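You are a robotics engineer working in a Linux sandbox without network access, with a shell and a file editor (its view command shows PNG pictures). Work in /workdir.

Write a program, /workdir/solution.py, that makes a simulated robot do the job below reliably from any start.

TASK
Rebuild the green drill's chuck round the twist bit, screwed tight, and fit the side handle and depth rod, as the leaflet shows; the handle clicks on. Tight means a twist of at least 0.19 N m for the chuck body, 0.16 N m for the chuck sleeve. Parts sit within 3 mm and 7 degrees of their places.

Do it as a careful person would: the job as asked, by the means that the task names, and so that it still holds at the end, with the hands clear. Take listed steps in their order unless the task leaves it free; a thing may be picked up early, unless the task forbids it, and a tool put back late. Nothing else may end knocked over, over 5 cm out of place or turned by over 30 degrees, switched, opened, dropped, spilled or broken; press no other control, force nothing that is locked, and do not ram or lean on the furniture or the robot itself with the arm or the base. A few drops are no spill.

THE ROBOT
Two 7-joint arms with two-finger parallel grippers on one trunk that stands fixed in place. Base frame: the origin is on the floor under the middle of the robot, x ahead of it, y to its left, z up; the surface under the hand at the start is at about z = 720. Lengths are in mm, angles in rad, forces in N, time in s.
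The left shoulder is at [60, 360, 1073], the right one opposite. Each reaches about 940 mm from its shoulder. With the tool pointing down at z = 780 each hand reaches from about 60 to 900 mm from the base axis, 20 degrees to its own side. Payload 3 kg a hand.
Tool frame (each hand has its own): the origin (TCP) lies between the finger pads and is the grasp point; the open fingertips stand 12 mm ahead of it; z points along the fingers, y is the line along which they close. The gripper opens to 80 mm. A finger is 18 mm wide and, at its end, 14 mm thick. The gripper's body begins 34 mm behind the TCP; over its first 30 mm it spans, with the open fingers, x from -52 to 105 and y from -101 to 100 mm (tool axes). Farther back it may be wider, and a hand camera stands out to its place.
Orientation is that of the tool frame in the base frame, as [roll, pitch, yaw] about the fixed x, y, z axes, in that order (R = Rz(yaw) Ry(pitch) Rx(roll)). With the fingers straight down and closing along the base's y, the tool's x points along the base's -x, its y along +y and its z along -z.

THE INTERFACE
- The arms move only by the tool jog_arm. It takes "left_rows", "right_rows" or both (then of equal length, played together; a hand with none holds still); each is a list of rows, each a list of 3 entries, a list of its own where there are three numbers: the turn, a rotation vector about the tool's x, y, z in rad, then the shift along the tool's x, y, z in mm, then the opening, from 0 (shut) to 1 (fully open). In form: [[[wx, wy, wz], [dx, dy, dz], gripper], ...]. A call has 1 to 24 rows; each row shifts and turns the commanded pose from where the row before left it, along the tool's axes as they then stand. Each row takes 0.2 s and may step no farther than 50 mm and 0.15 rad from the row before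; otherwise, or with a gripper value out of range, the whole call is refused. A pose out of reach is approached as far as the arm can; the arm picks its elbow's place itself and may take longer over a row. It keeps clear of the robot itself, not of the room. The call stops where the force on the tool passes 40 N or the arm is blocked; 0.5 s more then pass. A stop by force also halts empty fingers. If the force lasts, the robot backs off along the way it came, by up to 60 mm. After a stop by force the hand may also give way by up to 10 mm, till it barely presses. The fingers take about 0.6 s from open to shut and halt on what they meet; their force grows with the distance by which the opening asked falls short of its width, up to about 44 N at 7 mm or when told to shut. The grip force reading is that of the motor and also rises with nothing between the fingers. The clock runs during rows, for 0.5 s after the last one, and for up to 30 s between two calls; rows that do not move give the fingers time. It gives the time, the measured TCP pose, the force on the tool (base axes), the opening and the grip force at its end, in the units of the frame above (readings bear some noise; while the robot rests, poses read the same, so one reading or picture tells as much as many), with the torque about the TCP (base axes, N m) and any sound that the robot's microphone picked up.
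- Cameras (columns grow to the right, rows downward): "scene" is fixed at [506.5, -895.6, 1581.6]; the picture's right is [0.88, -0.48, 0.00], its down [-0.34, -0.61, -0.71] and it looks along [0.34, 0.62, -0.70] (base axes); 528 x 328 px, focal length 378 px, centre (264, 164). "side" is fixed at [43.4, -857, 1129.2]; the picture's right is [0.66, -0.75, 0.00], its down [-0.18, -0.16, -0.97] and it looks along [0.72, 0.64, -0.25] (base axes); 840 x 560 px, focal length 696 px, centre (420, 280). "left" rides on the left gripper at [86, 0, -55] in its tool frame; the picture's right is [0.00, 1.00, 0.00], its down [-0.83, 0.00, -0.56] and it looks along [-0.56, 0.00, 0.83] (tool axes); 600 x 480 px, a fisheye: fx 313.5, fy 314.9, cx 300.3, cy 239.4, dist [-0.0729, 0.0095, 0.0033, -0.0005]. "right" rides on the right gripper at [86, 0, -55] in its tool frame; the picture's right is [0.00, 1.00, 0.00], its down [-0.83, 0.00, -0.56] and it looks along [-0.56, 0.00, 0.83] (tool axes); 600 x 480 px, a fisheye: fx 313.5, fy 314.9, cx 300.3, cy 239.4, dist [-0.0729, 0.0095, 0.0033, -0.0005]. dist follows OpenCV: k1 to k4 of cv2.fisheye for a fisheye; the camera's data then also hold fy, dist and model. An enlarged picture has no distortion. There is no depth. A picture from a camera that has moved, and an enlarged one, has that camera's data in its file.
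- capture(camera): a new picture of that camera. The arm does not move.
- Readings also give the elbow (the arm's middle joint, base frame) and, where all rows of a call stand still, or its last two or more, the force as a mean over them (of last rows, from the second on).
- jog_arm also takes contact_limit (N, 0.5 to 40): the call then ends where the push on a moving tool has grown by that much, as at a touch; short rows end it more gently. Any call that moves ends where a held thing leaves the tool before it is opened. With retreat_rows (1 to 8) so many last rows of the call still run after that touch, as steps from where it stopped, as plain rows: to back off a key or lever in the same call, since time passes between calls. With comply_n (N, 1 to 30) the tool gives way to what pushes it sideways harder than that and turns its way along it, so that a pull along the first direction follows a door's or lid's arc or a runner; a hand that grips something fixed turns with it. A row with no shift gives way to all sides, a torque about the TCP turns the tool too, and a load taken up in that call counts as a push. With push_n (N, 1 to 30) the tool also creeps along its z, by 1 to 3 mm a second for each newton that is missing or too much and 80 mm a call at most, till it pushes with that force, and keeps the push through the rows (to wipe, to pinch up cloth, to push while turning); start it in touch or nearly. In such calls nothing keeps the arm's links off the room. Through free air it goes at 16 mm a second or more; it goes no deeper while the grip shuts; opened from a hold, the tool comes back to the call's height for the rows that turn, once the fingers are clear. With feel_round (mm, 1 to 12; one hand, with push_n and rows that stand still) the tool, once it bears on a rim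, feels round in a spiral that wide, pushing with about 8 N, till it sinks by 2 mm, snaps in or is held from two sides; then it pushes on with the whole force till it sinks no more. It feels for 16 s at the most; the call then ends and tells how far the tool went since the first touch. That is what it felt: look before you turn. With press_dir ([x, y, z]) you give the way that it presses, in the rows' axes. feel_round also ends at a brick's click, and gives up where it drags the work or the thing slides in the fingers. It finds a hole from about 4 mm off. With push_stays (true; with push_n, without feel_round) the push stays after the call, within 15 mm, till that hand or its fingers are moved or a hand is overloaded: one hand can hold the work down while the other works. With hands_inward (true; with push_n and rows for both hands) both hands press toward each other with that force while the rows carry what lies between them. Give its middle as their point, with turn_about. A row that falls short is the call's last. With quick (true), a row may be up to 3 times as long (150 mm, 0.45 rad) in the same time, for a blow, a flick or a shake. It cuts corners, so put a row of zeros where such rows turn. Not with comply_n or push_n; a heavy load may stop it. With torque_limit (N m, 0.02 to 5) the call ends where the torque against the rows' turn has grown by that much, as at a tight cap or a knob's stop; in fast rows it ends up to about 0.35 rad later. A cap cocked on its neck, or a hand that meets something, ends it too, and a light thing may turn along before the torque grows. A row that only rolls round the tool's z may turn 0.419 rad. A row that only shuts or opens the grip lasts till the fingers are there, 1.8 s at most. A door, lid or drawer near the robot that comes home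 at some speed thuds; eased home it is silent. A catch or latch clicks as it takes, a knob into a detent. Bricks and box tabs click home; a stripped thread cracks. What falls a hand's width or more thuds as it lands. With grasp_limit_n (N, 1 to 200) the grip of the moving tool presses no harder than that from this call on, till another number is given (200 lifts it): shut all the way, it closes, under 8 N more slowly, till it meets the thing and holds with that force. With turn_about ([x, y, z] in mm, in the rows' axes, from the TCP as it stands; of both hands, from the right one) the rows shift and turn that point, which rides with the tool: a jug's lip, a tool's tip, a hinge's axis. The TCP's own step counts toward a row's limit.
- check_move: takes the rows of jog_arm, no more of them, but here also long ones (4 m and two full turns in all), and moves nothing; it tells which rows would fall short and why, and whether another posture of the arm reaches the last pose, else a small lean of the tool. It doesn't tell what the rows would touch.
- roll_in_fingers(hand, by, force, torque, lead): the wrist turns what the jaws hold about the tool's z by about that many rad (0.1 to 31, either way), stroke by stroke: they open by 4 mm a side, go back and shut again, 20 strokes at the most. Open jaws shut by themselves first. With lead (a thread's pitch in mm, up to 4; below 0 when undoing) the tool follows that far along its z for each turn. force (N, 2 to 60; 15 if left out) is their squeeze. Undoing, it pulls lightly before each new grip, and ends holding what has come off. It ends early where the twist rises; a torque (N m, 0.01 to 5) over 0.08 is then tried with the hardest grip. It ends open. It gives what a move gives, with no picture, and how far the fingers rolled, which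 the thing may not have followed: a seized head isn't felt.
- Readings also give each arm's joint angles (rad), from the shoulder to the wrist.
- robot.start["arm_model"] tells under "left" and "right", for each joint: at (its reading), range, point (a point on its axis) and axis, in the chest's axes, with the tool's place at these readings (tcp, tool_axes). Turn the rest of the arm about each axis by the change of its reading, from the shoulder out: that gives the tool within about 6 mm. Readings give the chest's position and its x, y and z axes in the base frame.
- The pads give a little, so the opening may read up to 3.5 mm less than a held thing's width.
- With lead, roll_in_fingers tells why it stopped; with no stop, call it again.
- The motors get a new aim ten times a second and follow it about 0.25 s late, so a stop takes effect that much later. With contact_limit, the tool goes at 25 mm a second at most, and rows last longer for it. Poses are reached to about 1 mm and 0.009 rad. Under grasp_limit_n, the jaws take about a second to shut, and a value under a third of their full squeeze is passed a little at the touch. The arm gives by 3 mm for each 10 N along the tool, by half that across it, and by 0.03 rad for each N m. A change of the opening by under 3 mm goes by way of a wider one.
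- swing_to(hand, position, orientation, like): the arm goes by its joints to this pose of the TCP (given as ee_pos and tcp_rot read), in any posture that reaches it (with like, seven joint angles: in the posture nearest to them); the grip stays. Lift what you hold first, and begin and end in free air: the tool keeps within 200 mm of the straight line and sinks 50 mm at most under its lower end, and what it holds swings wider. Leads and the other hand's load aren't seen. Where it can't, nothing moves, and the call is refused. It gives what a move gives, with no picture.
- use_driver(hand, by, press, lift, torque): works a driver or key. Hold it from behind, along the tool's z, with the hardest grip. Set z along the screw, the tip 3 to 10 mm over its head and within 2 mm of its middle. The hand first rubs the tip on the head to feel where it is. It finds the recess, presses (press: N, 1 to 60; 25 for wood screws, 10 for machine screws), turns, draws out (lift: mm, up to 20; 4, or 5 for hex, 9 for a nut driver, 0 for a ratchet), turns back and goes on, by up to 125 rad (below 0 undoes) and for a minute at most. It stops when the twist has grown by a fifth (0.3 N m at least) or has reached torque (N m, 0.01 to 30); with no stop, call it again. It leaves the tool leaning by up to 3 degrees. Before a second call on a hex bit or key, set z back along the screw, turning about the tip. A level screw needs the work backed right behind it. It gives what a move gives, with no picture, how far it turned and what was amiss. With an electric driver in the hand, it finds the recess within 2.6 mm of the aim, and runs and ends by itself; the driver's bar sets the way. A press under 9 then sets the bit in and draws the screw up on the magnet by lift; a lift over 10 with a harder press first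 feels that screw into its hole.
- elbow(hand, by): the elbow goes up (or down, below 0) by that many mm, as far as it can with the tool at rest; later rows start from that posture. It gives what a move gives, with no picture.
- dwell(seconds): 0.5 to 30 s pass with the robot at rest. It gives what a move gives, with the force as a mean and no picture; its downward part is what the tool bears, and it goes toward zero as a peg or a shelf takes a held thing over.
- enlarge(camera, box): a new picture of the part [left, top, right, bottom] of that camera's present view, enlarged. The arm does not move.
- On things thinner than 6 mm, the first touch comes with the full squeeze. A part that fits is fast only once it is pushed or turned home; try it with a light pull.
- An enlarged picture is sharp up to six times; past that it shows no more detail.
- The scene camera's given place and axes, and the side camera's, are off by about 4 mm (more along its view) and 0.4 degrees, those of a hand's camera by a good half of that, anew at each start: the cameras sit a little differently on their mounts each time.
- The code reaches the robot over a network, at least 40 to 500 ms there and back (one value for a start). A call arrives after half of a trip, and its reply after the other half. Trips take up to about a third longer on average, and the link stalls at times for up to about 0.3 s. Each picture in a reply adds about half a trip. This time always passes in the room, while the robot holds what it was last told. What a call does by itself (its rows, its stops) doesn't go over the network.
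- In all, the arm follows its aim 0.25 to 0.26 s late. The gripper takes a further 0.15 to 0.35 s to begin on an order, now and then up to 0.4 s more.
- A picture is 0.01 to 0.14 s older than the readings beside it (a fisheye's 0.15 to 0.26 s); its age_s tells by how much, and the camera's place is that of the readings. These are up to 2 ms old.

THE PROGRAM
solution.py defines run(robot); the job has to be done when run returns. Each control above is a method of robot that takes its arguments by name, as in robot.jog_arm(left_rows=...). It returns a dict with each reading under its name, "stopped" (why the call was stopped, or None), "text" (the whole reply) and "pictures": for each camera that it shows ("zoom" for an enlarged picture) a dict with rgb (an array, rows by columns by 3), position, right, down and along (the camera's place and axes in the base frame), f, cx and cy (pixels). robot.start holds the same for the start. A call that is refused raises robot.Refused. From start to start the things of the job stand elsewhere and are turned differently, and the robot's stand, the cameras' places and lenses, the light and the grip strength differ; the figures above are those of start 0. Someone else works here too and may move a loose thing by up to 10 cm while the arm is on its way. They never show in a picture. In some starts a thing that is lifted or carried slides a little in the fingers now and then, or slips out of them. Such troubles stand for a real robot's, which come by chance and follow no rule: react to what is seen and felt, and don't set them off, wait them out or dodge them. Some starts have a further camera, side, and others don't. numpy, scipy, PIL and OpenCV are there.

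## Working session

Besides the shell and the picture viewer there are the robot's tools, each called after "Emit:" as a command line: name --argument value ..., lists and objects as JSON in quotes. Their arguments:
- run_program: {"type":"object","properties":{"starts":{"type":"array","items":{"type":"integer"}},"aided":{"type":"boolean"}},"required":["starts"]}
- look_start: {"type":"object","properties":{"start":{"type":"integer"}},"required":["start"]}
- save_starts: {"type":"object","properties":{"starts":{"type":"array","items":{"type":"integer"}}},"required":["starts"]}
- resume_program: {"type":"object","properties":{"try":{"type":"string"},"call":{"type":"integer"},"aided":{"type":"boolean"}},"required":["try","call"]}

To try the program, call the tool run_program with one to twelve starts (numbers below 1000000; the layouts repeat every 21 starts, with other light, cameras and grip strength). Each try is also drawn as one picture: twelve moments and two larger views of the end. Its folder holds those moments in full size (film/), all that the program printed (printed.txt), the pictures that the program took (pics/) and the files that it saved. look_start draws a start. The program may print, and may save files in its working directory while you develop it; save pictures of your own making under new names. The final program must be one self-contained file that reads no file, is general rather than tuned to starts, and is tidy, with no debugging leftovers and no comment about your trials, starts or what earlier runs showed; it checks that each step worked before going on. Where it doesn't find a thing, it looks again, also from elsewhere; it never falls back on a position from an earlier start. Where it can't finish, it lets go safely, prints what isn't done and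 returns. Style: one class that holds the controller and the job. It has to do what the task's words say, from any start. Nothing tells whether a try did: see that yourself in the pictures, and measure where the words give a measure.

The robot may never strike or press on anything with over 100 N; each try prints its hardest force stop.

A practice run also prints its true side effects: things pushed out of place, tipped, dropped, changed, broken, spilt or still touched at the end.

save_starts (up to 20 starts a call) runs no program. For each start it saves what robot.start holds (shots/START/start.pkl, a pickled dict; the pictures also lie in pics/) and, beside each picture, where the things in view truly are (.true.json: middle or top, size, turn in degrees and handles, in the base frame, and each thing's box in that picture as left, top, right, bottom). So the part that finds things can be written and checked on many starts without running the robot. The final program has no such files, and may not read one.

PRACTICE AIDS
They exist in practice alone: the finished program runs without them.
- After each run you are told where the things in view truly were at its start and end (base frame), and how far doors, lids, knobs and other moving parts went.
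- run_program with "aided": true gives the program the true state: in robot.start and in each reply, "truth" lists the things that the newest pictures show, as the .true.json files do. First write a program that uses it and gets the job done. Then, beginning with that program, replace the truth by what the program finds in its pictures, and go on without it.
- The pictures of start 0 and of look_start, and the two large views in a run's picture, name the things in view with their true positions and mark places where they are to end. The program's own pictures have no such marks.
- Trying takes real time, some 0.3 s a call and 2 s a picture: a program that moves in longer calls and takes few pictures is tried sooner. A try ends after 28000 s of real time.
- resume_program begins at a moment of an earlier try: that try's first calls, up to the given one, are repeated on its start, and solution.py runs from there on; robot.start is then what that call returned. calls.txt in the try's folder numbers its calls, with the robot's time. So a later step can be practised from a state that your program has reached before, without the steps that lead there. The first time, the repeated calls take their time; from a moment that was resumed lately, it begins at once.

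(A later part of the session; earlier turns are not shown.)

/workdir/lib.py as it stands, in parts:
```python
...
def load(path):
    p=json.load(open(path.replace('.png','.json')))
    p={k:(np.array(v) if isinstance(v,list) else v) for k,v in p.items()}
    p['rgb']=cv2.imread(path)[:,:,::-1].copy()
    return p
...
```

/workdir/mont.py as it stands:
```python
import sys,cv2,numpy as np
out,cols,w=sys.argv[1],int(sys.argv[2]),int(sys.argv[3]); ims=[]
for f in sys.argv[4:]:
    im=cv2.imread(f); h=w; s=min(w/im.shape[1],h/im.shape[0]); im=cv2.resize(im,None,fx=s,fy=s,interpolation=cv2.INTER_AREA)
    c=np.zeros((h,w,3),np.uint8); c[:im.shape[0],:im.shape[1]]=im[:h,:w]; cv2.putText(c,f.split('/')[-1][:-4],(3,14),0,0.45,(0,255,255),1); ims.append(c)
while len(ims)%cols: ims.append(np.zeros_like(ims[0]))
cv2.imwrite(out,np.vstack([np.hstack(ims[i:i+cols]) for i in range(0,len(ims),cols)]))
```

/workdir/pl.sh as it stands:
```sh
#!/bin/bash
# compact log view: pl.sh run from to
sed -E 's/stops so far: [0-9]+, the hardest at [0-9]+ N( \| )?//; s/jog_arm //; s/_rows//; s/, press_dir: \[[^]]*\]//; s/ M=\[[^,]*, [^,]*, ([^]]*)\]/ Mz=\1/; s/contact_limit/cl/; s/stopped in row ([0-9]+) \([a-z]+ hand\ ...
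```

```bash
cd /workdir; ./pl.sh 012_start21 151 400 230 | grep -v -E 'TRUE chuck jaw \[775'
```

```text
#158 t=307.2 {right 5} p=[479.8, -379.6, 1031.6] F=[0.3, 0.0, -0.6] Mz=-0.03 w=23.5 
#159 t=312.8 {right 24} p=[624.1, -1.6, 777.7] F=[0.0, 0.6, 0.4] Mz=0.01 w=23.5 
  fit jawtable [619.76  -2.07 719.93] rv[  0.     0.   -30.45] 0.83
#168 t=321.6 {right 3, cl: 5} p=[622.3, -4.2, 745.9] F=[-0.5, 0.6, -0.7] Mz=0.01 w=23.5 
#169 t=323.7 {right 5, grasp_limit_n: 200} p=[621.2, -3.6, 745.8] F=[-0.3, -0.2, 0.6] Mz=0.01 w=5.4 
#170 t=329.2 {right 24} p=[651.4, -128.6, 1034.7] F=[0.2, -0.8, -0.3] Mz=0.0 w=5.3 
#171 t=330.7 {right 4} p=[770.9, -128.9, 1032.2] F=[-0.3, 0.3, -0.1] Mz=0.03 w=5.3 
[ 2.02 -0.59 25.87] rv[-179.85   -0.21   -0.63]
  fit jaw_right [ 774.99 -129.33 1004.9 ] rv[ -0.4    0.15 173.8 ] 0.85
[ 3.99  0.06 27.32] rv[-179.76    1.19   -1.86]
   TRUE chuck jaw [785.0, -123.0, 978.0] yaw 53.0 tilt 0 [962.0, 994.0]
   TRUE chuck jaw [774.0, -129.0, 1022.0] yaw 173.0 tilt 1 [1006.0, 1038.0]
#175 t=334.1 {right 4} p=[768.1, -126.7, 1006.2] F=[0.0, -0.5, 0.2] Mz=0.01 w=5.3 
goal [ 766.92 -128.    994.17] rv[ -12.76 -178.35    0.24]
#181 t=340.4 {right 8, cl: 3} p=[767.6, -128.3, 1002.6] F=[0.6, 0.4, 0.5] Mz=0.01 w=5.3 STOP5: CONTACT
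#182 t=344.1 {right 4, push_n: 8, feel_round: 2} p=[768.5, -128.4, 989.4] F=[0.6, -0.4, 1.6] Mz=-0.01 w=5.3 the right tool went since the first touch: [1.1, -0.1, -13.0] | STOP4: it sank and bears again, or is held from two sides;
end [ 1.58 -0.4  -4.77]
#183 t=346.2 {right 5} p=[768.5, -128.5, 989.4] F=[0.0, 0.4, 0.0] Mz=0.01 w=14.6 
#184 t=347.7 {right 4} p=[768.9, -128.3, 1013.7] F=[0.4, -0.2, 0.4] Mz=0.0 w=14.6 
   TRUE chuck jaw [785.0, -123.0, 978.0] yaw 53.0 tilt 0 [962.0, 994.0]
   TRUE chuck jaw [772.0, -129.0, 978.0] yaw 173.0 tilt 0 [962.0, 994.0]
  fit jawin [ 770.59 -128.85  967.3 ] rv[ -0.2    0.87 173.37] 0.65
#188 t=352.6 {right 11} p=[480.2, -378.9, 1036.0] F=[-0.3, -0.3, -0.3] Mz=0.01 w=14.6 
#189 t=354.3 {left 5} p=[480.8, 380.7, 1033.0] F=[0.0, 0.0, 0.5] Mz=0.0 w=27.6 
#190 t=357.9 {left 14} p=[752.5, 80.2, 818.2] F=[0.3, 0.3, 0.8] Mz=0.01 w=27.6 STOP14: the force on the tool passed its limit at 40 N (the readings are from after the stop); the commanded pose is now the measured one
  fit jawrack [774.59  80.12 744.95] rv[ -0.   -0.  -90.4] 0.78
#197 t=364.9 {left 3, cl: 5} p=[773.8, 81.2, 768.1] F=[-0.8, 0.0, 0.2] Mz=-0.01 w=27.6 
#198 t=367.7 {left 5, grasp_limit_n: 20} p=[773.5, 81.2, 768.0] F=[0.1, 0.0, 0.7] Mz=0.03 w=9.3 
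#199 t=369.4 {left 5} p=[774.5, 81.0, 782.6] F=[-0.3, 0.2, -0.5] Mz=0.0 w=9.3 
#200 t=372.5 {left 12} p=[619.2, -1.4, 757.0] F=[-0.1, 0.3, -0.5] Mz=0.02 w=9.3 
[-1.07 -1.1  23.05] rv[-126.95  127.17    0.03]
  fit jaw_left [621.25   1.61 732.27] rv[  2.19   1.01 -31.36] 0.82
[-0.85 -2.85 24.82] rv[ 128.36 -125.67    3.8 ]
   TRUE chuck jaw [785.0, -123.0, 978.0] yaw 53.0 tilt 0 [962.0, 994.0]
   TRUE chuck jaw [772.0, -129.0, 978.0] yaw 173.0 tilt 0 [962.0, 994.0]
   TRUE chuck jaw [620.0, 0.0, 749.0] yaw -30.0 tilt 2 [733.0, 766.0]
#204 t=375.4 {left 2} p=[618.2, -1.3, 748.7] F=[0.2, 0.6, 0.7] Mz=0.01 w=9.3 
#205 t=378.1 {left 10, cl: 2} p=[616.9, -2.3, 743.2] F=[-0.3, -0.6, -0.4] Mz=0.03 w=9.2 STOP10: CONTACT
#206 t=379.9 {left 5} p=[617.0, -2.3, 743.2] F=[0.3, -0.4, -0.4] Mz=-0.01 w=28.1 
#207 t=381.4 {left 4} p=[616.5, -2.6, 782.9] F=[0.9, -0.2, -0.5] Mz=0.01 w=28.1 
   TRUE chuck jaw [785.0, -123.0, 978.0] yaw 53.0 tilt 0 [962.0, 994.0]
   TRUE chuck jaw [772.0, -129.0, 978.0] yaw 173.0 tilt 0 [962.0, 994.0]
   TRUE chuck jaw [617.0, -2.0, 736.0] yaw -28.0 tilt 0 [720.0, 752.0]
#209 t=384.9 {left 12} p=[480.6, 380.9, 1034.0] F=[-0.1, 0.7, -1.3] Mz=0.06 w=28.1 
slot yaw -67.4250470542433
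#210 t=386.9 {right 5} p=[481.0, -379.4, 1036.1] F=[-1.0, -0.5, 0.0] Mz=-0.02 w=24.5 
#211 t=392.4 {right 24} p=[621.4, -1.1, 777.0] F=[-0.1, 0.5, 0.8] Mz=0.03 w=24.5 
  fit jawtable [618.24  -2.33 719.78] rv[  0.     0.   -28.36] 0.86
#215 t=396.8 {right 3, cl: 5} p=[620.1, -4.4, 743.7] F=[-0.5, 0.6, 0.0] Mz=0.0 w=24.5 
#216 t=398.9 {right 5, grasp_limit_n: 200} p=[620.6, -3.9, 743.6] F=[-0.2, -0.3, 0.0] Mz=0.0 w=5.3 
#217 t=402.3 {right 13} p=[784.5, -141.0, 1032.0] F=[-0.7, -0.5, -1.9] Mz=-0.01 w=5.3 
[ 2.82 -0.26 23.82] rv[-179.79   -0.08   -0.36]
  fit jaw_right [ 783.83 -139.42 1010.05] rv[ -0.5    0.05 -67.17] 0.31
[ 1.8  -0.15 21.95] rv[-179.68   -0.11    0.17]
   TRUE chuck jaw [785.0, -123.0, 978.0] yaw 53.0 tilt 0 [962.0, 994.0]
   TRUE chuck jaw [772.0, -129.0, 978.0] yaw 173.0 tilt 0 [962.0, 994.0]
   TRUE chuck jaw [783.0, -137.0, 1024.0] yaw -67.0 tilt 0 [1008.0, 1040.0]
#221 t=405.7 {right 4} p=[785.3, -139.4, 1001.5] F=[0.8, -1.1, -0.5] Mz=-0.04 w=5.3 
goal [ 784.02 -139.81  988.8 ] rv[-149.52   99.63   -0.14]
#227 t=411.4 {right 8, cl: 3} p=[784.1, -139.6, 1000.8] F=[-1.5, -0.5, 0.8] Mz=-0.01 w=5.3 STOP3: CONTACT
#228 t=414.9 {right 4, push_n: 8, feel_round: 2} p=[784.4, -140.7, 989.5] F=[0.0, -1.3, 0.8] Mz=0.02 w=5.3 the right tool went since the first touch: [0.1, -1.1, -11.2] | STOP4: it sank and bears again, or is held from two sides; 
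end [ 0.38 -0.89  0.7 ]
#229 t=416.9 {right 5} p=[784.4, -140.7, 989.5] F=[0.6, -0.8, 0.1] Mz=-0.01 w=13.6 
#230 t=418.4 {right 4} p=[784.0, -139.8, 1014.6] F=[-0.8, -0.6, 0.4] Mz=-0.02 w=13.6 
   TRUE chuck jaw [785.0, -123.0, 978.0] yaw 53.0 tilt 0 [962.0, 994.0]
   TRUE chuck jaw [772.0, -129.0, 978.0] yaw 173.0 tilt 0 [962.0, 994.0]
   TRUE chuck jaw [783.0, -137.0, 978.0] yaw -68.0 tilt 0 [962.0, 994.0]
  fit jawin [ 783.   -137.37  965.94] rv[ -0.24   0.21 -67.42] 0.66
#234 t=425.3 {right 17} p=[482.0, -380.5, 1032.4] F=[0.4, 0.3, 0.4] Mz=0.0 w=13.6 
#235 t=427.5 {left 5} p=[480.7, 380.7, 1033.9] F=[-0.8, 0.3, 0.9] Mz=0.02 w=30.1 
#236 t=433.0 {left 24} p=[656.0, 235.2, 972.6] F=[0.4, 0.1, 0.3] Mz=-0.03 w=30.1 
#237 t=436.5 {left 13} p=[800.3, 139.0, 826.2] F=[0.0, 0.4, 0.1] Mz=0.02 w=30.1 
  fit bit [823.87 129.93 725.99] rv[-0.1   0.78  0.  ] 0.96
#245 t=444.5 {left 2, cl: 5} p=[822.5, 131.2, 800.0] F=[-1.3, -0.1, -0.1] Mz=-0.03 w=30.1 
#246 t=446.6 {left 5, grasp_limit_n: 200} p=[822.5, 131.2, 800.3] F=[-0.1, -0.5, -0.6] Mz=0.0 w=4.7 
#247 t=448.7 {left 7} p=[821.5, 132.1, 836.1] F=[-0.8, 0.2, 0.4] Mz=0.02 w=5.1 
#248 t=452.6 {left 15} p=[777.6, -129.9, 1086.5] F=[0.3, 0.4, -0.6] Mz=-0.02 w=5.1 
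[-2.38  1.14 74.29] rv[156.94 -27.67  65.43]
  fit bit_in [ 777.07 -130.18 1012.16] rv[-0.05  0.11  0.05] 0.59
[ 0.38  0.22 74.34] rv[156.85 -27.59  65.39]
   TRUE lacing twist bit [781.0, -131.0, 1058.0] yaw -92.0 tilt 1 [1011.0, 1105.0]
#252 t=455.6 {left 2} p=[780.4, -128.5, 1077.1] F=[0.0, -0.5, 0.1] Mz=-0.03 w=5.1 
goal [ 780.34 -129.42 1031.19] rv[156.85 -27.59  65.39]
#258 t=463.6 {left 24, cl: 3} p=[781.3, -129.6, 1052.4] F=[-0.3, -0.2, 1.2] Mz=-0.02 w=5.1 STOP14: CONTACT
#259 t=480.9 {left 4, push_n: 8, feel_round: 3} p=[784.6, -127.6, 1051.6] F=[-1.2, -0.5, 9.0] Mz=-0.09 w=4.7 the left tool went since the first touch: [3.7, 1.9, -0.9] | 
#260 t=497.8 {left 4, push_n: 8, feel_round: 3} p=[787.8, -126.2, 1051.0] F=[-1.9, 2.3, 7.0] Mz=0.02 w=4.7 the left tool went since the first touch: [3.2, 1.3, -0.4] | 
end [ 7.46  3.22 19.81]
#261 t=499.3 {left 4, push_n: 10} p=[788.0, -126.6, 1051.0] F=[-2.3, 1.4, 10.2] Mz=0.02 w=4.7 
   TRUE lacing twist bit [792.0, -128.0, 1023.0] yaw -90.0 tilt 2 [977.0, 1070.0]
#263 t=502.4 {left 5} p=[788.1, -126.5, 1051.1] F=[-0.8, 1.0, -0.7] Mz=-0.03 w=23.6 heard: thud | 
#264 t=504.3 {left 6} p=[758.7, -116.1, 1073.8] F=[0.0, -0.7, -0.4] Mz=-0.02 w=23.6 
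   TRUE chuck jaw [785.0, -123.0, 978.0] yaw 52.0 tilt 0 [962.0, 994.0]
   TRUE chuck jaw [772.0, -129.0, 978.0] yaw 173.0 tilt 0 [962.0, 994.0]
   TRUE chuck jaw [784.0, -138.0, 978.0] yaw -67.0 tilt 0 [962.0, 994.0]
   TRUE lacing twist bit [898.0, -127.0, 733.0] yaw -101.0 tilt 103 [718.0, 748.0]
#266 t=510.1 {left 24} p=[543.1, 196.6, 1054.0] F=[0.2, -0.9, 0.5] Mz=0.0 w=23.6 
#267 t=513.4 {left 13} p=[482.6, 381.2, 1034.2] F=[-0.1, 0.6, -0.9] Mz=0.01 w=23.6 
#268 t=516.7 {right 5} p=[481.5, -381.0, 1032.3] F=[0.4, 0.0, -0.7] Mz=-0.03 w=69.7 
#269 t=522.2 {right 24} p=[700.2, -505.9, 888.9] F=[-0.2, 0.3, 0.0] Mz=-0.01 w=69.7 
#270 t=523.5 {right 3} p=[700.3, -507.2, 788.4] F=[-0.1, 0.5, 0.2] Mz=0.01 w=69.7 
  fit sleeve [ 703.   -510.64  720.09] rv[0. 0. 0.] 0.88
#279 t=533.0 {right 4, cl: 5} p=[700.2, -506.9, 740.0] F=[0.1, -0.1, -0.5] Mz=0.01 w=69.7 
#280 t=535.1 {right 5, grasp_limit_n: 200} p=[700.3, -507.1, 740.4] F=[0.2, -0.1, 0.0] Mz=0.02 w=42.0 
#281 t=537.2 {right 24} p=[695.7, -472.1, 870.4] F=[-0.8, 0.0, 0.9] Mz=0.04 w=0.0 STOP7: the held thing left the tool; the commanded pose is now the measured one
[-2.7   3.54 20.31] rv[123.04 -71.5   59.95]
  fit sleeve_in [ 695.6  -471.41  849.74] rv[3.32 4.5  9.43] 0.06
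[-1.53  0.63 20.61] rv[122.88 -71.45  60.2 ]
#284 t=543.3 {right 19} p=[778.1, -131.5, 1080.8] F=[-0.3, 0.1, -0.2] Mz=-0.01 w=0.0 
#288 t=547.5 {right 4} p=[778.9, -130.4, 1028.7] F=[-0.8, 0.7, 0.3] Mz=-0.02 w=0.0 
#295 t=555.8 {right 23, cl: 4} p=[779.2, -130.3, 1008.0] F=[0.5, 0.3, 0.2] Mz=0.01 w=0.0 STOP10: CONTACT
   TRUE chuck jaw [785.0, -123.0, 978.0] yaw 52.0 tilt 0 [962.0, 994.0]
   TRUE chuck jaw [772.0, -129.0, 978.0] yaw 173.0 tilt 0 [962.0, 994.0]
   TRUE chuck jaw [784.0, -138.0, 978.0] yaw -67.0 tilt 1 [962.0, 994.0]
   TRUE lacing twist bit [898.0, -127.0, 733.0] yaw -101.0 tilt 103 [718.0, 748.0]
   TRUE chuck sleeve [712.0, -500.0, 738.0] yaw -24.0 tilt 0 [720.0, 756.0]
#297 t=573.5 {right 4, push_n: 8, feel_round: 3} p=[777.8, -130.9, 1007.1] F=[2.5, 0.5, 9.4] Mz=-0.01 w=0.0 the right tool went since the first touch: [-1.5, -0.2, -0.6] | 
   TRUE chuck sleeve [712.0, -500.0, 738.0] yaw -24.0 tilt 0 [720.0, 756.0]
#299 t=575.0 {right 9, torque_limit: 0.25} p=[776.6, -126.3, 1008.5] F=[-0.7, 2.5, 0.9] Mz=-0.19 w=0.0 STOP3: the torque grew by the amount asked; the commanded pose is now the measured one
   TRUE chuck sleeve [712.0, -500.0, 738.0] yaw -24.0 tilt 0 [720.0, 756.0]
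#301 t=576.6 dwell {seconds: 0.6} p=[777.9, -130.8, 1008.5] F=[0.3, 0.1, 3.4] Mz=0.03 w=0.0 
#303 t=579.5 {right 5} p=[778.0, -130.6, 1007.5] F=[0.1, -0.4, 0.4] Mz=0.0 w=70.1 
#304 t=581.0 {right 4} p=[734.7, -148.4, 1045.3] F=[0.6, -0.1, 0.3] Mz=0.03 w=70.1 
   TRUE chuck jaw [785.0, -123.0, 978.0] yaw 52.0 tilt 0 [962.0, 994.0]
   TRUE chuck jaw [772.0, -129.0, 978.0] yaw 173.0 tilt 0 [962.0, 994.0]
   TRUE chuck jaw [783.0, -137.0, 978.0] yaw -67.0 tilt 0 [962.0, 994.0]
   TRUE lacing twist bit [898.0, -127.0, 733.0] yaw -101.0 tilt 103 [718.0, 748.0]
   TRUE chuck sleeve [712.0, -500.0, 738.0] yaw -24.0 tilt 0 [720.0, 756.0]
#306 t=586.8 {right 24} p=[559.9, -307.8, 1037.1] F=[-0.6, 0.1, 0.4] Mz=-0.01 w=70.1 
#307 t=589.6 {right 11} p=[479.6, -380.2, 1033.8] F=[0.6, -0.9, -0.4] Mz=-0.02 w=70.1 
#308 t=591.7 {left 5} p=[482.3, 381.2, 1034.1] F=[0.1, 0.2, -0.3] Mz=0.02 w=29.8 
#309 t=597.3 {left 24} p=[662.3, 186.5, 1000.1] F=[0.6, -0.2, -0.3] Mz=-0.02 w=29.8 
#310 t=600.4 {left 12} p=[794.4, 73.6, 861.8] F=[-0.2, 0.1, 0.4] Mz=-0.01 w=29.8 
  fit rod [825.35  70.6  724.97] rv[0.1  0.33 0.  ] 0.85
#318 t=608.6 {left 3, cl: 5} p=[823.5, 71.6, 839.3] F=[-0.6, -1.0, -0.6] Mz=0.01 w=29.8 
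#319 t=610.7 {left 5, grasp_limit_n: 200} p=[823.5, 71.3, 839.5] F=[-1.1, -0.7, 0.1] Mz=-0.02 w=4.8 
#320 t=612.8 {left 7} p=[822.9, 70.4, 873.1] F=[0.0, 0.3, 0.0] Mz=-0.01 w=4.8 
#321 t=616.4 {left 14} p=[777.3, -166.6, 1069.1] F=[0.3, 0.4, -0.5] Mz=0.03 w=4.7 
[ -2.51   0.9  114.51] rv[159.87  -7.17  77.52]
  fit rod_in [ 780.02 -166.85  951.76] rv[-0.01  0.1   0.14] 1.0
[ -2.92   0.23 117.34] rv[159.74  -7.15  77.73]
   TRUE depth rod [780.0, -167.0, 1018.0] yaw -91.0 tilt 0 [955.0, 1080.0]
#325 t=619.5 {left 2} p=[777.2, -170.3, 1056.5] F=[0.3, -0.3, -0.5] Mz=-0.03 w=4.7 
goal [ 777.42 -169.33 1023.44] rv[159.74  -7.15  77.73]
#331 t=628.4 {left 18, cl: 3} p=[777.4, -169.0, 1021.8] F=[-1.0, -0.3, -0.2] Mz=-0.01 w=4.7 
end [-0.02  0.33 -1.64]
#332 t=630.0 {left 4, push_n: 10} p=[777.3, -168.9, 1020.1] F=[0.1, 1.4, 9.6] Mz=-0.03 w=4.7 heard: snap | 
   TRUE depth rod [780.0, -169.0, 969.0] yaw -92.0 tilt 1 [906.0, 1031.0]
#334 t=632.8 {left 5} p=[777.3, -168.8, 1020.2] F=[-0.2, 0.4, -0.6] Mz=-0.01 w=23.6 heard: thud | 
#335 t=634.7 {left 6} p=[742.4, -166.0, 1040.9] F=[0.8, 0.7, -0.3] Mz=0.04 w=23.6 
   TRUE chuck jaw [785.0, -123.0, 978.0] yaw 52.0 tilt 0 [962.0, 994.0]
   TRUE chuck jaw [772.0, -129.0, 978.0] yaw 173.0 tilt 0 [962.0, 994.0]
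   TRUE chuck jaw [783.0, -137.0, 978.0] yaw -67.0 tilt 0 [962.0, 994.0]
   TRUE depth rod [802.0, -271.0, 746.0] yaw 5.0 tilt 93 [733.0, 760.0]
#337 t=640.5 {left 24} p=[531.9, 185.3, 1039.8] F=[0.7, -0.2, 0.2] Mz=0.04 w=23.6 
#338 t=643.6 {left 12} p=[478.0, 380.0, 1032.7] F=[-0.2, -0.6, 0.3] Mz=0.04 w=23.6 
```

View /workdir/runs/012_start21/film.png

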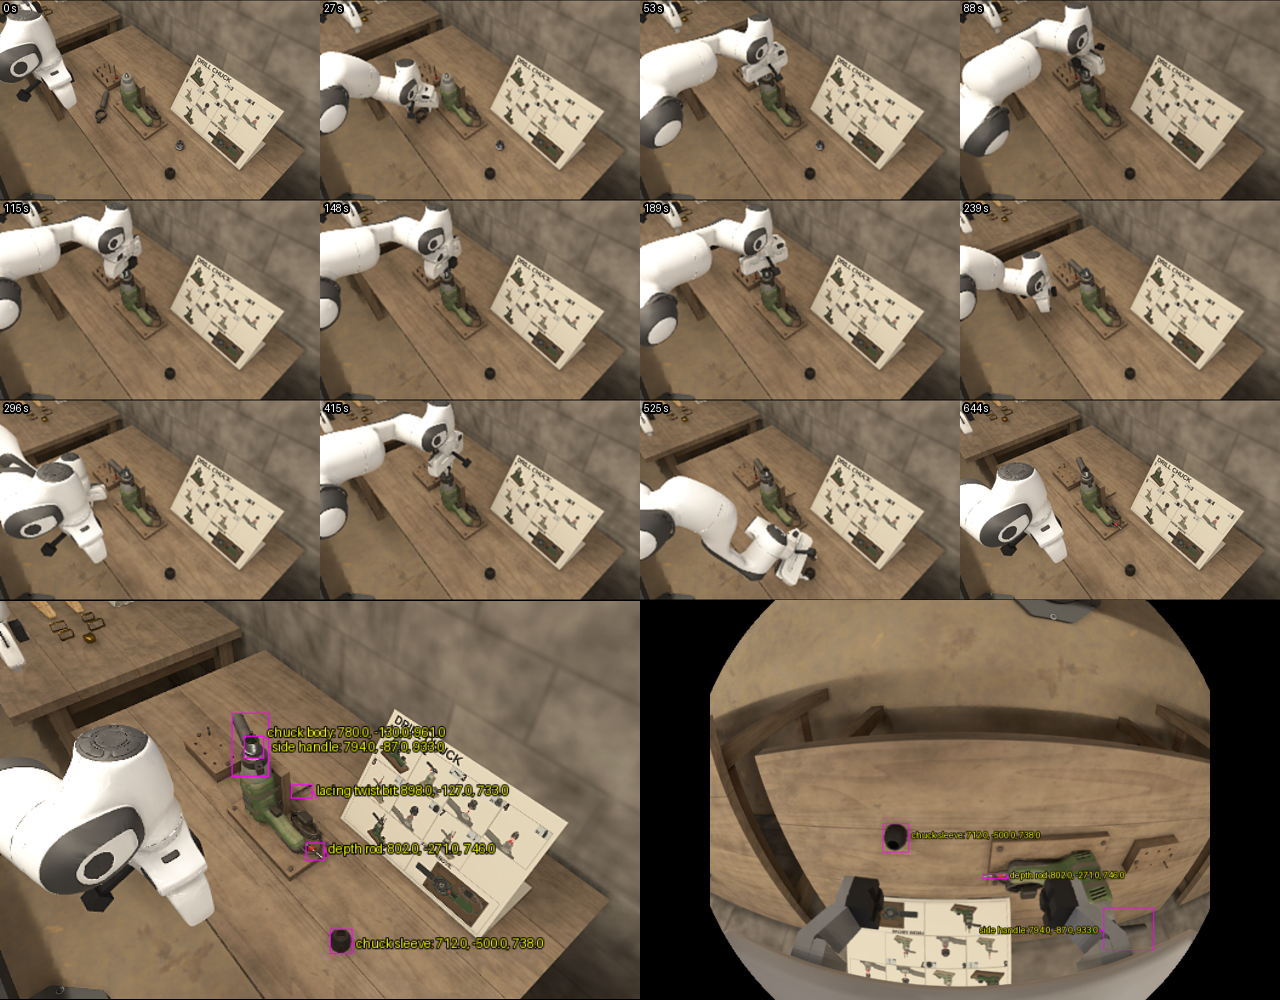

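```bash
cd /workdir; cat > tr.py <<'E'
import sys,pickle,glob
run,name=sys.argv[1],sys.argv[2]; last=None
for f in sorted(glob.glob(f'/workdir/runs/{run}/rec/0*.pkl')):
    n,k,r=pickle.load(open(f,'rb'))
    v=sorted([(t['centre'],t['yaw'],t['tilt']) for t in r.get('truth',[]) if name in t['name']])
    if v and v!=last: print(f[-8:-4],r.get('time'),n,v); last=v
E
python3 tr.py 012_start21 handle | tail -22; echo; python3 tr.py 012_start0 handle | head -20; ./pl.sh 012_start0 9 32 200;  ./pl.sh 012_start21 12 27 200; grep -n -E 'heard|left the tool' runs/012_start0/printed.txt | cut -c1-250
```

```text
0001 1.9 jog_arm [([673.0, -37.0, 735.0], -134.0, 0)]
0022 32.4 jog_arm [([673.0, -37.0, 735.0], -133.0, 0)]
0023 33.4 jog_arm [([674.0, -36.0, 794.0], -133.0, 0)]
0026 38.9 jog_arm [([779.0, -85.0, 992.0], -90.0, 0)]
0027 40.0 dwell [([779.0, -85.0, 991.0], -90.0, 0)]
0029 42.0 jog_arm [([781.0, -85.0, 958.0], -91.0, 0)]
0030 42.9 jog_arm [([781.0, -85.0, 962.0], -91.0, 0)]
0031 45.2 jog_arm [([781.0, -85.0, 951.0], -91.0, 1)]
0032 46.8 jog_arm [([781.0, -85.0, 934.0], -91.0, 0)]
0033 48.2 jog_arm [([781.0, -85.0, 933.0], -91.0, 0)]
0195 362.4 jog_arm [([782.0, -85.0, 933.0], -92.0, 1)]
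0196 363.2 jog_arm [([782.0, -84.0, 934.0], -93.0, 3)]
0200 372.5 jog_arm [([790.0, -85.0, 934.0], -102.0, 4)]
0321 616.4 jog_arm [([794.0, -87.0, 933.0], -108.0, 4)]
0331 628.4 jog_arm [([794.0, -87.0, 934.0], -108.0, 1)]
0332 630.0 jog_arm [([794.0, -87.0, 933.0], -108.0, 0)]

0001 1.9 jog_arm [([673.0, -37.0, 735.0], -134.0, 0)]
0013 22.4 jog_arm [([666.0, 18.0, 735.0], -127.0, 0)]
0014 23.6 dwell [([665.0, 32.0, 735.0], -123.0, 0)]
0017 26.9 jog_arm [([665.0, 33.0, 735.0], -123.0, 0)]
0125 254.3 jog_arm [([666.0, 33.0, 735.0], -123.0, 0)]
0126 256.4 jog_arm [([665.0, 33.0, 735.0], -122.0, 0)]
0154 299.8 jog_arm [([665.0, 33.0, 735.0], -123.0, 0)]
0167 321.1 jog_arm [([666.0, 33.0, 735.0], -123.0, 0)]
0168 323.2 jog_arm [([665.0, 32.0, 735.0], -123.0, 0)]
0193 366.6 jog_arm [([665.0, 32.0, 735.0], -122.0, 0)]
0198 371.8 jog_arm [([665.0, 32.0, 735.0], -123.0, 0)]
0199 373.8 jog_arm [([664.0, 32.0, 735.0], -123.0, 0)]
0209 392.0 jog_arm [([665.0, 32.0, 735.0], -123.0, 0)]
0250 476.3 jog_arm [([664.0, 32.0, 735.0], -124.0, 0)]
0274 532.5 jog_arm [([664.0, 33.0, 735.0], -124.0, 0)]
  fit nose [ 780.59 -129.71  939.63] rv[  0.   0. -90.] 0.79
#13 t=22.4 {right 15} p=[643.5, -68.1, 803.8] F=[0.2, -0.1, 0.3] Mz=-0.01 w=79.9 
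  fit handle [645.8  -64.94 720.01] rv[  -0.     -0.   -131.98] 0.13
#17 t=26.9 {right 3, cl: 6} p=[646.9, -64.3, 750.2] F=[-0.1, 0.4, 0.4] Mz=0.03 w=79.9 STOP3: CONTACT
#18 t=29.4 {right 5} p=[646.1, -64.6, 750.4] F=[0.0, 0.3, 0.1] Mz=0.02 w=0.0 
#19 t=30.5 {right 2} p=[642.6, -64.6, 809.7] F=[-0.3, -0.3, 0.5] Mz=0.02 w=0.0 
[-0.45 -0.   30.39] rv[179.97   0.13   0.  ]
  fit handle_in [644.29 -61.77 782.2 ] rv[  -1.     -0.41 -128.23] 0.23
[ 3.69  0.4  27.45] rv[179.89  -5.75  -1.37]
#22 t=36.3 {right 14} p=[780.6, -135.4, 998.0] F=[-0.3, -0.6, -0.1] Mz=0.02 w=0.0 
  fit handle_in [ 780.27 -132.39  966.91] rv[ -0.45  -0.29 -91.99] 0.33
[ 3.25  0.38 31.06] rv[-179.96    2.65    2.28]
seat [ 780.97 -132.96  948.69] rv[-124.67  128.4     1.59]
#25 t=39.4 {right 2} p=[780.8, -133.4, 975.7] F=[0.2, 0.0, -0.3] Mz=-0.04 w=0.0 
#26 t=41.6 {right 15, cl: 6} p=[782.9, -132.2, 969.5] F=[-0.2, -0.5, 0.0] Mz=0.04 w=0.0 STOP8: CONTACT
#27 t=43.1 {right 4, push_n: 12} p=[782.9, -132.1, 969.5] F=[-4.5, -1.8, 12.4] Mz=0.0 w=0.0 
#28 t=44.6 {right 4, push_n: 20} p=[782.9, -132.1, 969.5] F=[-7.9, -1.6, 20.3] Mz=0.03 w=0.0 
#29 t=46.3 dwell {seconds: 1} p=[782.9, -132.1, 969.5] F=[-6.8, -2.1, 20.4] Mz=0.02 w=0.0 
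#30 t=49.4 {right 5} p=[783.7, -132.3, 969.3] F=[-0.3, 0.3, -0.1] Mz=-0.01 w=79.9 
#31 t=50.7 {right 2} p=[779.4, -131.3, 1006.3] F=[0.2, -0.3, 0.6] Mz=0.0 w=79.9 
   TRUE side handle [665.0, 33.0, 735.0] yaw -123.0 tilt 0 [720.0, 750.0]
#33 t=56.2 {right 22} p=[821.6, -445.2, 787.4] F=[1.0, -0.7, 0.3] Mz=0.02 w=79.9 
  fit body [ 819.93 -441.69  719.88] rv[ 0.    0.   46.05] 0.9
#37 t=60.7 {right 2, cl: 6} p=[818.1, -441.8, 747.7] F=[0.2, -0.4, 0.5] Mz=-0.01 w=79.9 
#21 t=30.2 {right 3, cl: 6} p=[641.9, -69.5, 735.7] F=[0.2, -0.8, 0.4] Mz=0.02 w=80.1 
#22 t=32.4 {right 5} p=[641.9, -69.7, 735.6] F=[-0.3, 0.0, 0.3] Mz=0.05 w=57.8 
#23 t=33.4 {right 2} p=[642.3, -68.9, 794.3] F=[0.1, -0.5, -1.1] Mz=0.0 w=57.8 
[ 0.48  0.46 15.89] rv[179.91  -0.4   -0.  ]
  fit handle_in [642.88 -68.51 777.91] rv[   0.1     0.08 -133.41] 0.8
[ 0.65 -0.16 16.39] rv[179.94  -0.69   0.34]
#26 t=38.9 {right 14} p=[779.2, -130.5, 992.2] F=[-0.5, -0.2, -1.4] Mz=-0.03 w=57.8 
  fit handle_in [ 778.88 -129.43  974.84] rv[  0.41  -0.12 -89.76] 0.82
[ 1.02  0.42 17.37] rv[179.92  -1.48   0.48]
seat [ 780.77 -130.78  935.17] rv[ 126.04 -128.13    0.26]
#29 t=42.0 {right 3} p=[780.7, -130.8, 958.8] F=[0.1, 0.3, -0.6] Mz=-0.02 w=57.8 
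#31 t=45.2 {right 15, cl: 6} p=[780.5, -130.2, 952.2] F=[0.4, 1.0, -1.5] Mz=-0.01 w=57.8 STOP8: CONTACT
#32 t=46.8 {right 4, push_n: 12} p=[780.4, -130.3, 934.7] F=[-0.9, -0.2, 2.0] Mz=0.02 w=57.8 
#33 t=48.2 {right 4, push_n: 20} p=[780.0, -130.3, 933.6] F=[-12.2, -3.9, 19.1] Mz=-0.01 w=57.8 heard: snap
#34 t=49.9 dwell {seconds: 1} p=[780.0, -130.3, 933.6] F=[-9.5, -3.0, 18.4] Mz=-0.01 w=57.8 
#35 t=52.4 {right 5} p=[780.8, -130.0, 933.2] F=[-0.9, 0.5, 0.3] Mz=0.01 w=79.6 
280:#250 t=476.3 jog_arm {left_rows: 5} p=[781.5, -131.0, 1052.2] F=[0.3, 1.1, -0.2] M=[0.01, 0.02, -0.02] w=24.1 heard: thud | stops so far: 1, the hardest at 40 N
311:#274 t=532.5 jog_arm {right_rows: 4, push_n: 8, press_dir: [-0.79, -0.01, 0.61], feel_round: 3} p=[776.4, -131.2, 979.1] F=[1.0, -1.0, -1.6] M=[-0.05, 0.02, 0.02] w=41.9 the right tool went since the first touch: [-0.8, -1.6, -20.7] | heard: thud
```

```bash
cd /workdir; ./pl.sh 012_start0 205 330 210 | grep -v -E 'TRUE chuck jaw|\{right 5\}|\{right 9\}' | head -90; python3 mont.py tmp/m.png 4 400 runs/012_start21/ov/*{jaw_left,jaw_right,bit,rod}* runs/012_start0/ov/*{bit,sleeve}*  runs/012_start21/ov/*jawrack* | head
```

```text
[ 3.18  0.94 30.17] rv[179.98   0.29   0.18]
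  fit jaw_right [ 783.67 -141.14 1007.83] rv[  0.32   0.11 -67.85] 0.27
[ 3.16  0.1  32.19] rv[179.71   0.11   0.12]
#215 t=400.9 {right 4} p=[785.6, -138.8, 1010.1] F=[0.7, 0.1, -0.4] Mz=-0.03 w=5.2 
goal [ 785.1  -141.16  998.75] rv[ 149.17 -100.24   -0.15]
#219 t=405.9 {right 8, cl: 3} p=[785.4, -140.7, 996.4] F=[0.6, -0.3, 0.1] Mz=-0.02 w=5.2 
end [ 0.3   0.46 -2.35]
#221 t=409.5 {right 4} p=[786.3, -141.1, 1020.8] F=[0.1, -0.5, -0.2] Mz=0.01 w=14.5 
  fit jawin [ 783.77 -138.16  966.79] rv[ -1.     0.38 -68.15] 0.53
#225 t=415.4 {right 17} p=[480.1, -380.6, 1034.3] F=[0.8, 0.4, 0.3] Mz=0.0 w=14.5 
#226 t=417.1 {left 5} p=[482.4, 378.2, 1033.1] F=[0.0, -0.5, 0.6] Mz=0.0 w=30.0 
#227 t=422.6 {left 24} p=[656.4, 237.0, 972.4] F=[1.3, 0.5, -0.3] Mz=0.02 w=30.0 
#228 t=426.7 {left 13} p=[801.4, 139.5, 825.8] F=[0.2, -0.2, 0.5] Mz=-0.01 w=30.0 
  fit bit [824.74 130.95 725.99] rv[0.22 0.06 0.  ] 0.94
#237 t=436.5 {left 3, cl: 5} p=[821.6, 132.1, 801.9] F=[-0.4, 0.4, -0.1] Mz=0.0 w=30.0 
#238 t=438.6 {left 5, grasp_limit_n: 200} p=[821.5, 132.1, 801.9] F=[-1.1, -0.6, -0.4] Mz=0.01 w=4.9 
#239 t=440.7 {left 7} p=[821.5, 130.6, 834.6] F=[1.4, 0.1, 1.1] Mz=-0.02 w=4.9 
#240 t=444.4 {left 15} p=[777.4, -129.2, 1087.8] F=[-0.8, 0.0, -0.4] Mz=0.02 w=4.9 
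[-3.32  1.45 75.9 ] rv[157.01 -27.91  65.42]
  fit bit_in [ 777.92 -129.01 1011.89] rv[-0.01  0.26  0.07] 0.64
[-0.86 -0.2  75.9 ] rv[156.82 -27.85  65.68]
   TRUE lacing twist bit [781.0, -129.0, 1058.0] yaw -90.0 tilt 0 [1011.0, 1104.0]
#244 t=447.4 {left 2} p=[779.2, -129.9, 1078.9] F=[-1.2, -0.2, -0.5] Mz=0.01 w=4.9 
goal [ 779.52 -129.99 1032.47] rv[156.82 -27.85  65.68]
#245 t=450.4 {left 24, cl: 3} p=[781.0, -129.6, 1061.4] F=[0.9, 0.1, 1.4] Mz=0.0 w=4.9 STOP12: CONTACT
#246 t=454.7 {left 4, push_n: 8, feel_round: 3} p=[781.2, -128.7, 1052.6] F=[-0.4, 0.5, 1.1] Mz=-0.02 w=4.9 the left tool went since the first touch: [0.0, 0.1, -8.1] | STOP4: it sank and bears again, or is hel
#247 t=472.0 {left 4, push_n: 8, feel_round: 3} p=[781.9, -130.6, 1052.1] F=[3.0, 3.3, 7.3] Mz=0.03 w=4.9 the left tool went since the first touch: [1.0, -1.8, -0.6] | 
end [ 2.38 -0.61 19.63]
#248 t=473.5 {left 4, push_n: 10} p=[781.7, -131.0, 1052.1] F=[1.4, 3.2, 11.2] Mz=-0.01 w=4.9 
   TRUE lacing twist bit [787.0, -132.0, 1024.0] yaw -91.0 tilt 4 [977.0, 1070.0]
#250 t=476.3 {left 5} p=[781.5, -131.0, 1052.2] F=[0.3, 1.1, -0.2] Mz=-0.02 w=24.1 heard: thud | 
#251 t=478.2 {left 6} p=[748.0, -122.0, 1074.5] F=[-0.4, -0.3, -0.2] Mz=-0.01 w=24.1 
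   TRUE lacing twist bit [697.0, -26.0, 723.0] yaw -153.0 tilt 90 [719.0, 727.0]
#253 t=484.1 {left 24} p=[542.5, 187.3, 1055.7] F=[0.3, 0.4, 0.3] Mz=0.02 w=24.1 
#254 t=487.6 {left 14} p=[480.3, 380.8, 1034.0] F=[0.0, 0.4, -0.1] Mz=-0.01 w=24.1 
#256 t=495.6 {right 24} p=[702.6, -506.2, 888.0] F=[-0.3, -0.3, 0.7] Mz=-0.04 w=70.5 
#257 t=497.0 {right 3} p=[700.6, -508.1, 789.9] F=[0.2, 0.3, 0.7] Mz=0.03 w=70.5 
  fit sleeve [ 702.82 -510.57  720.06] rv[0. 0. 0.] 0.83
#262 t=502.6 {right 4, cl: 5} p=[700.0, -507.0, 739.0] F=[-0.3, 0.2, 0.2] Mz=0.01 w=70.5 
#263 t=504.9 {right 5, grasp_limit_n: 200} p=[699.8, -507.1, 739.0] F=[-0.6, 0.5, 0.9] Mz=0.01 w=41.9 
#264 t=510.5 {right 24} p=[654.3, -213.8, 1082.3] F=[-0.4, 0.7, -2.0] Mz=0.03 w=41.9 
#265 t=512.8 {right 4} p=[775.9, -131.5, 1083.0] F=[-0.2, -0.2, -1.8] Mz=0.01 w=41.9 
[-3.02  3.47 18.94] rv[123.63 -70.88  60.  ]
  fit sleeve_in [ 779.96 -129.37 1063.51] rv[ 0.37 -0.02 85.  ] 0.91
[-2.39  3.94 19.48] rv[123.45 -70.56  59.95]
#269 t=517.5 {right 4} p=[774.2, -132.1, 1025.8] F=[-0.1, 0.5, -1.8] Mz=0.01 w=41.9 
#272 t=522.7 {right 24, cl: 4} p=[777.2, -130.1, 1000.7] F=[0.7, 2.9, 1.2] Mz=0.01 w=41.9 STOP14: CONTACT
   TRUE lacing twist bit [697.0, -26.0, 723.0] yaw -153.0 tilt 90 [719.0, 727.0]
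   TRUE chuck sleeve [781.0, -129.0, 1000.0] yaw 64.0 tilt 0 [981.0, 1018.0]
#274 t=532.5 {right 4, push_n: 8, feel_round: 3} p=[776.4, -131.2, 979.1] F=[1.0, -1.0, -1.6] Mz=0.02 w=41.9 the right tool went since the first touch: [-0.8, -1.6, -20.7] | heard: thud | STOP4: it sank and bea
   TRUE chuck sleeve [780.0, -130.0, 978.0] yaw 63.0 tilt 0 [960.0, 996.0]
#276 t=535.1 {right 8, torque_limit: 0.25} p=[776.8, -127.1, 979.1] F=[-1.0, 0.4, 1.4] Mz=-0.07 w=41.9 
   TRUE chuck sleeve [780.0, -130.0, 978.0] yaw -1.0 tilt 0 [960.0, 996.0]
#279 t=539.8 {right 8} p=[774.0, -129.7, 980.9] F=[0.9, 0.7, 0.4] Mz=-0.09 w=56.1 
#281 t=544.2 {right 8, torque_limit: 0.25} p=[776.1, -126.4, 979.6] F=[-1.5, -3.1, 6.8] Mz=0.03 w=41.8 
#283 t=549.8 {right 8} p=[776.3, -130.3, 976.4] F=[-0.2, -0.2, -1.1] Mz=-0.01 w=55.9 
#285 t=554.2 {right 8, torque_limit: 0.25} p=[777.1, -127.4, 976.2] F=[2.4, -3.3, -2.7] Mz=-0.03 w=42.4 
#287 t=560.6 {right 8} p=[775.1, -131.0, 979.2] F=[-0.3, 1.1, 0.2] Mz=-0.02 w=56.1 
#289 t=565.0 {right 8, torque_limit: 0.25} p=[776.2, -126.6, 979.3] F=[2.2, -0.9, 3.0] Mz=-0.01 w=42.1 
   TRUE chuck sleeve [780.0, -130.0, 977.0] yaw 167.0 tilt 0 [959.0, 995.0]
#292 t=571.0 {right 8} p=[774.7, -130.9, 979.0] F=[-0.4, 1.2, 0.1] Mz=0.02 w=56.1 
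#294 t=576.1 {right 8, torque_limit: 0.25} p=[776.1, -126.5, 979.5] F=[-1.3, 1.3, 1.7] Mz=-0.01 w=42.1 
#296 t=581.1 {right 8} p=[776.2, -129.8, 976.3] F=[-0.1, -0.3, 0.1] Mz=0.01 w=55.9 
#298 t=585.5 {right 8, torque_limit: 0.25} p=[777.4, -127.7, 976.7] F=[8.4, -0.1, -3.3] Mz=0.02 w=41.9 
#300 t=590.8 {right 8} p=[773.9, -129.8, 980.0] F=[0.0, 0.9, -0.5] Mz=-0.05 w=55.7 
#302 t=595.3 {right 8, torque_limit: 0.25} p=[775.5, -125.9, 979.0] F=[-4.6, -2.3, 3.5] Mz=-0.06 w=42.1 
   TRUE chuck sleeve [780.0, -130.0, 976.0] yaw -24.0 tilt 0 [958.0, 994.0]
#305 t=601.1 {right 8} p=[776.4, -130.0, 975.5] F=[0.8, -0.7, 0.7] Mz=0.02 w=55.8 
#307 t=605.5 {right 8, torque_limit: 0.25} p=[777.3, -127.5, 975.6] F=[4.6, -3.1, -2.6] Mz=-0.03 w=41.9 
#309 t=611.8 {right 8} p=[774.2, -127.4, 977.7] F=[-0.2, -0.2, -0.2] Mz=-0.03 w=56.1 
#311 t=616.2 {right 8, torque_limit: 0.25} p=[776.9, -127.2, 978.4] F=[5.6, -3.5, 3.1] Mz=-0.03 w=42.2 
#313 t=621.7 {right 8} p=[773.2, -128.9, 977.4] F=[0.3, -0.2, -1.3] Mz=-0.07 w=56.1 
#315 t=626.1 {right 8, torque_limit: 0.25} p=[775.8, -126.4, 975.9] F=[0.7, -4.4, 1.9] Mz=0.0 w=42.2 
   TRUE chuck sleeve [780.0, -130.0, 975.0] yaw 144.0 tilt 0 [957.0, 993.0]
#318 t=632.0 {right 8} p=[775.6, -128.6, 976.2] F=[-0.3, 0.4, -0.4] Mz=-0.05 w=56.2 
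#320 t=636.3 {right 8, torque_limit: 0.25} p=[777.3, -127.5, 976.2] F=[5.6, -4.1, 0.7] Mz=-0.04 w=42.2 
#322 t=641.9 {right 8} p=[773.9, -129.6, 977.8] F=[-0.8, -1.2, 0.0] Mz=0.0 w=56.2 
#324 t=646.4 {right 8, torque_limit: 0.25} p=[776.1, -126.5, 977.0] F=[-0.2, -5.9, 2.0] Mz=0.0 w=41.9 
#326 t=652.1 {right 8} p=[775.2, -128.0, 974.4] F=[-0.1, -0.5, -0.8] Mz=0.0 w=55.9 
#328 t=656.5 {right 8, torque_limit: 0.25} p=[777.0, -127.2, 975.1] F=[1.8, -6.9, 0.3] Mz=-0.06 w=41.9 
   TRUE chuck sleeve [780.0, -130.0, 975.0] yaw -49.0 tilt 0 [957.0, 993.0]
#331 t=662.9 {right 8} p=[774.8, -126.6, 977.3] F=[0.1, 0.2, 0.5] Mz=-0.01 w=56.0 
#333 t=667.3 {right 8, torque_limit: 0.25} p=[776.8, -127.2, 977.0] F=[3.5, -7.5, 3.8] Mz=-0.05 w=41.6 
#335 t=673.0 {right 8} p=[772.4, -128.0, 974.2] F=[0.0, -0.3, -0.4] Mz=0.0 w=56.0 
```

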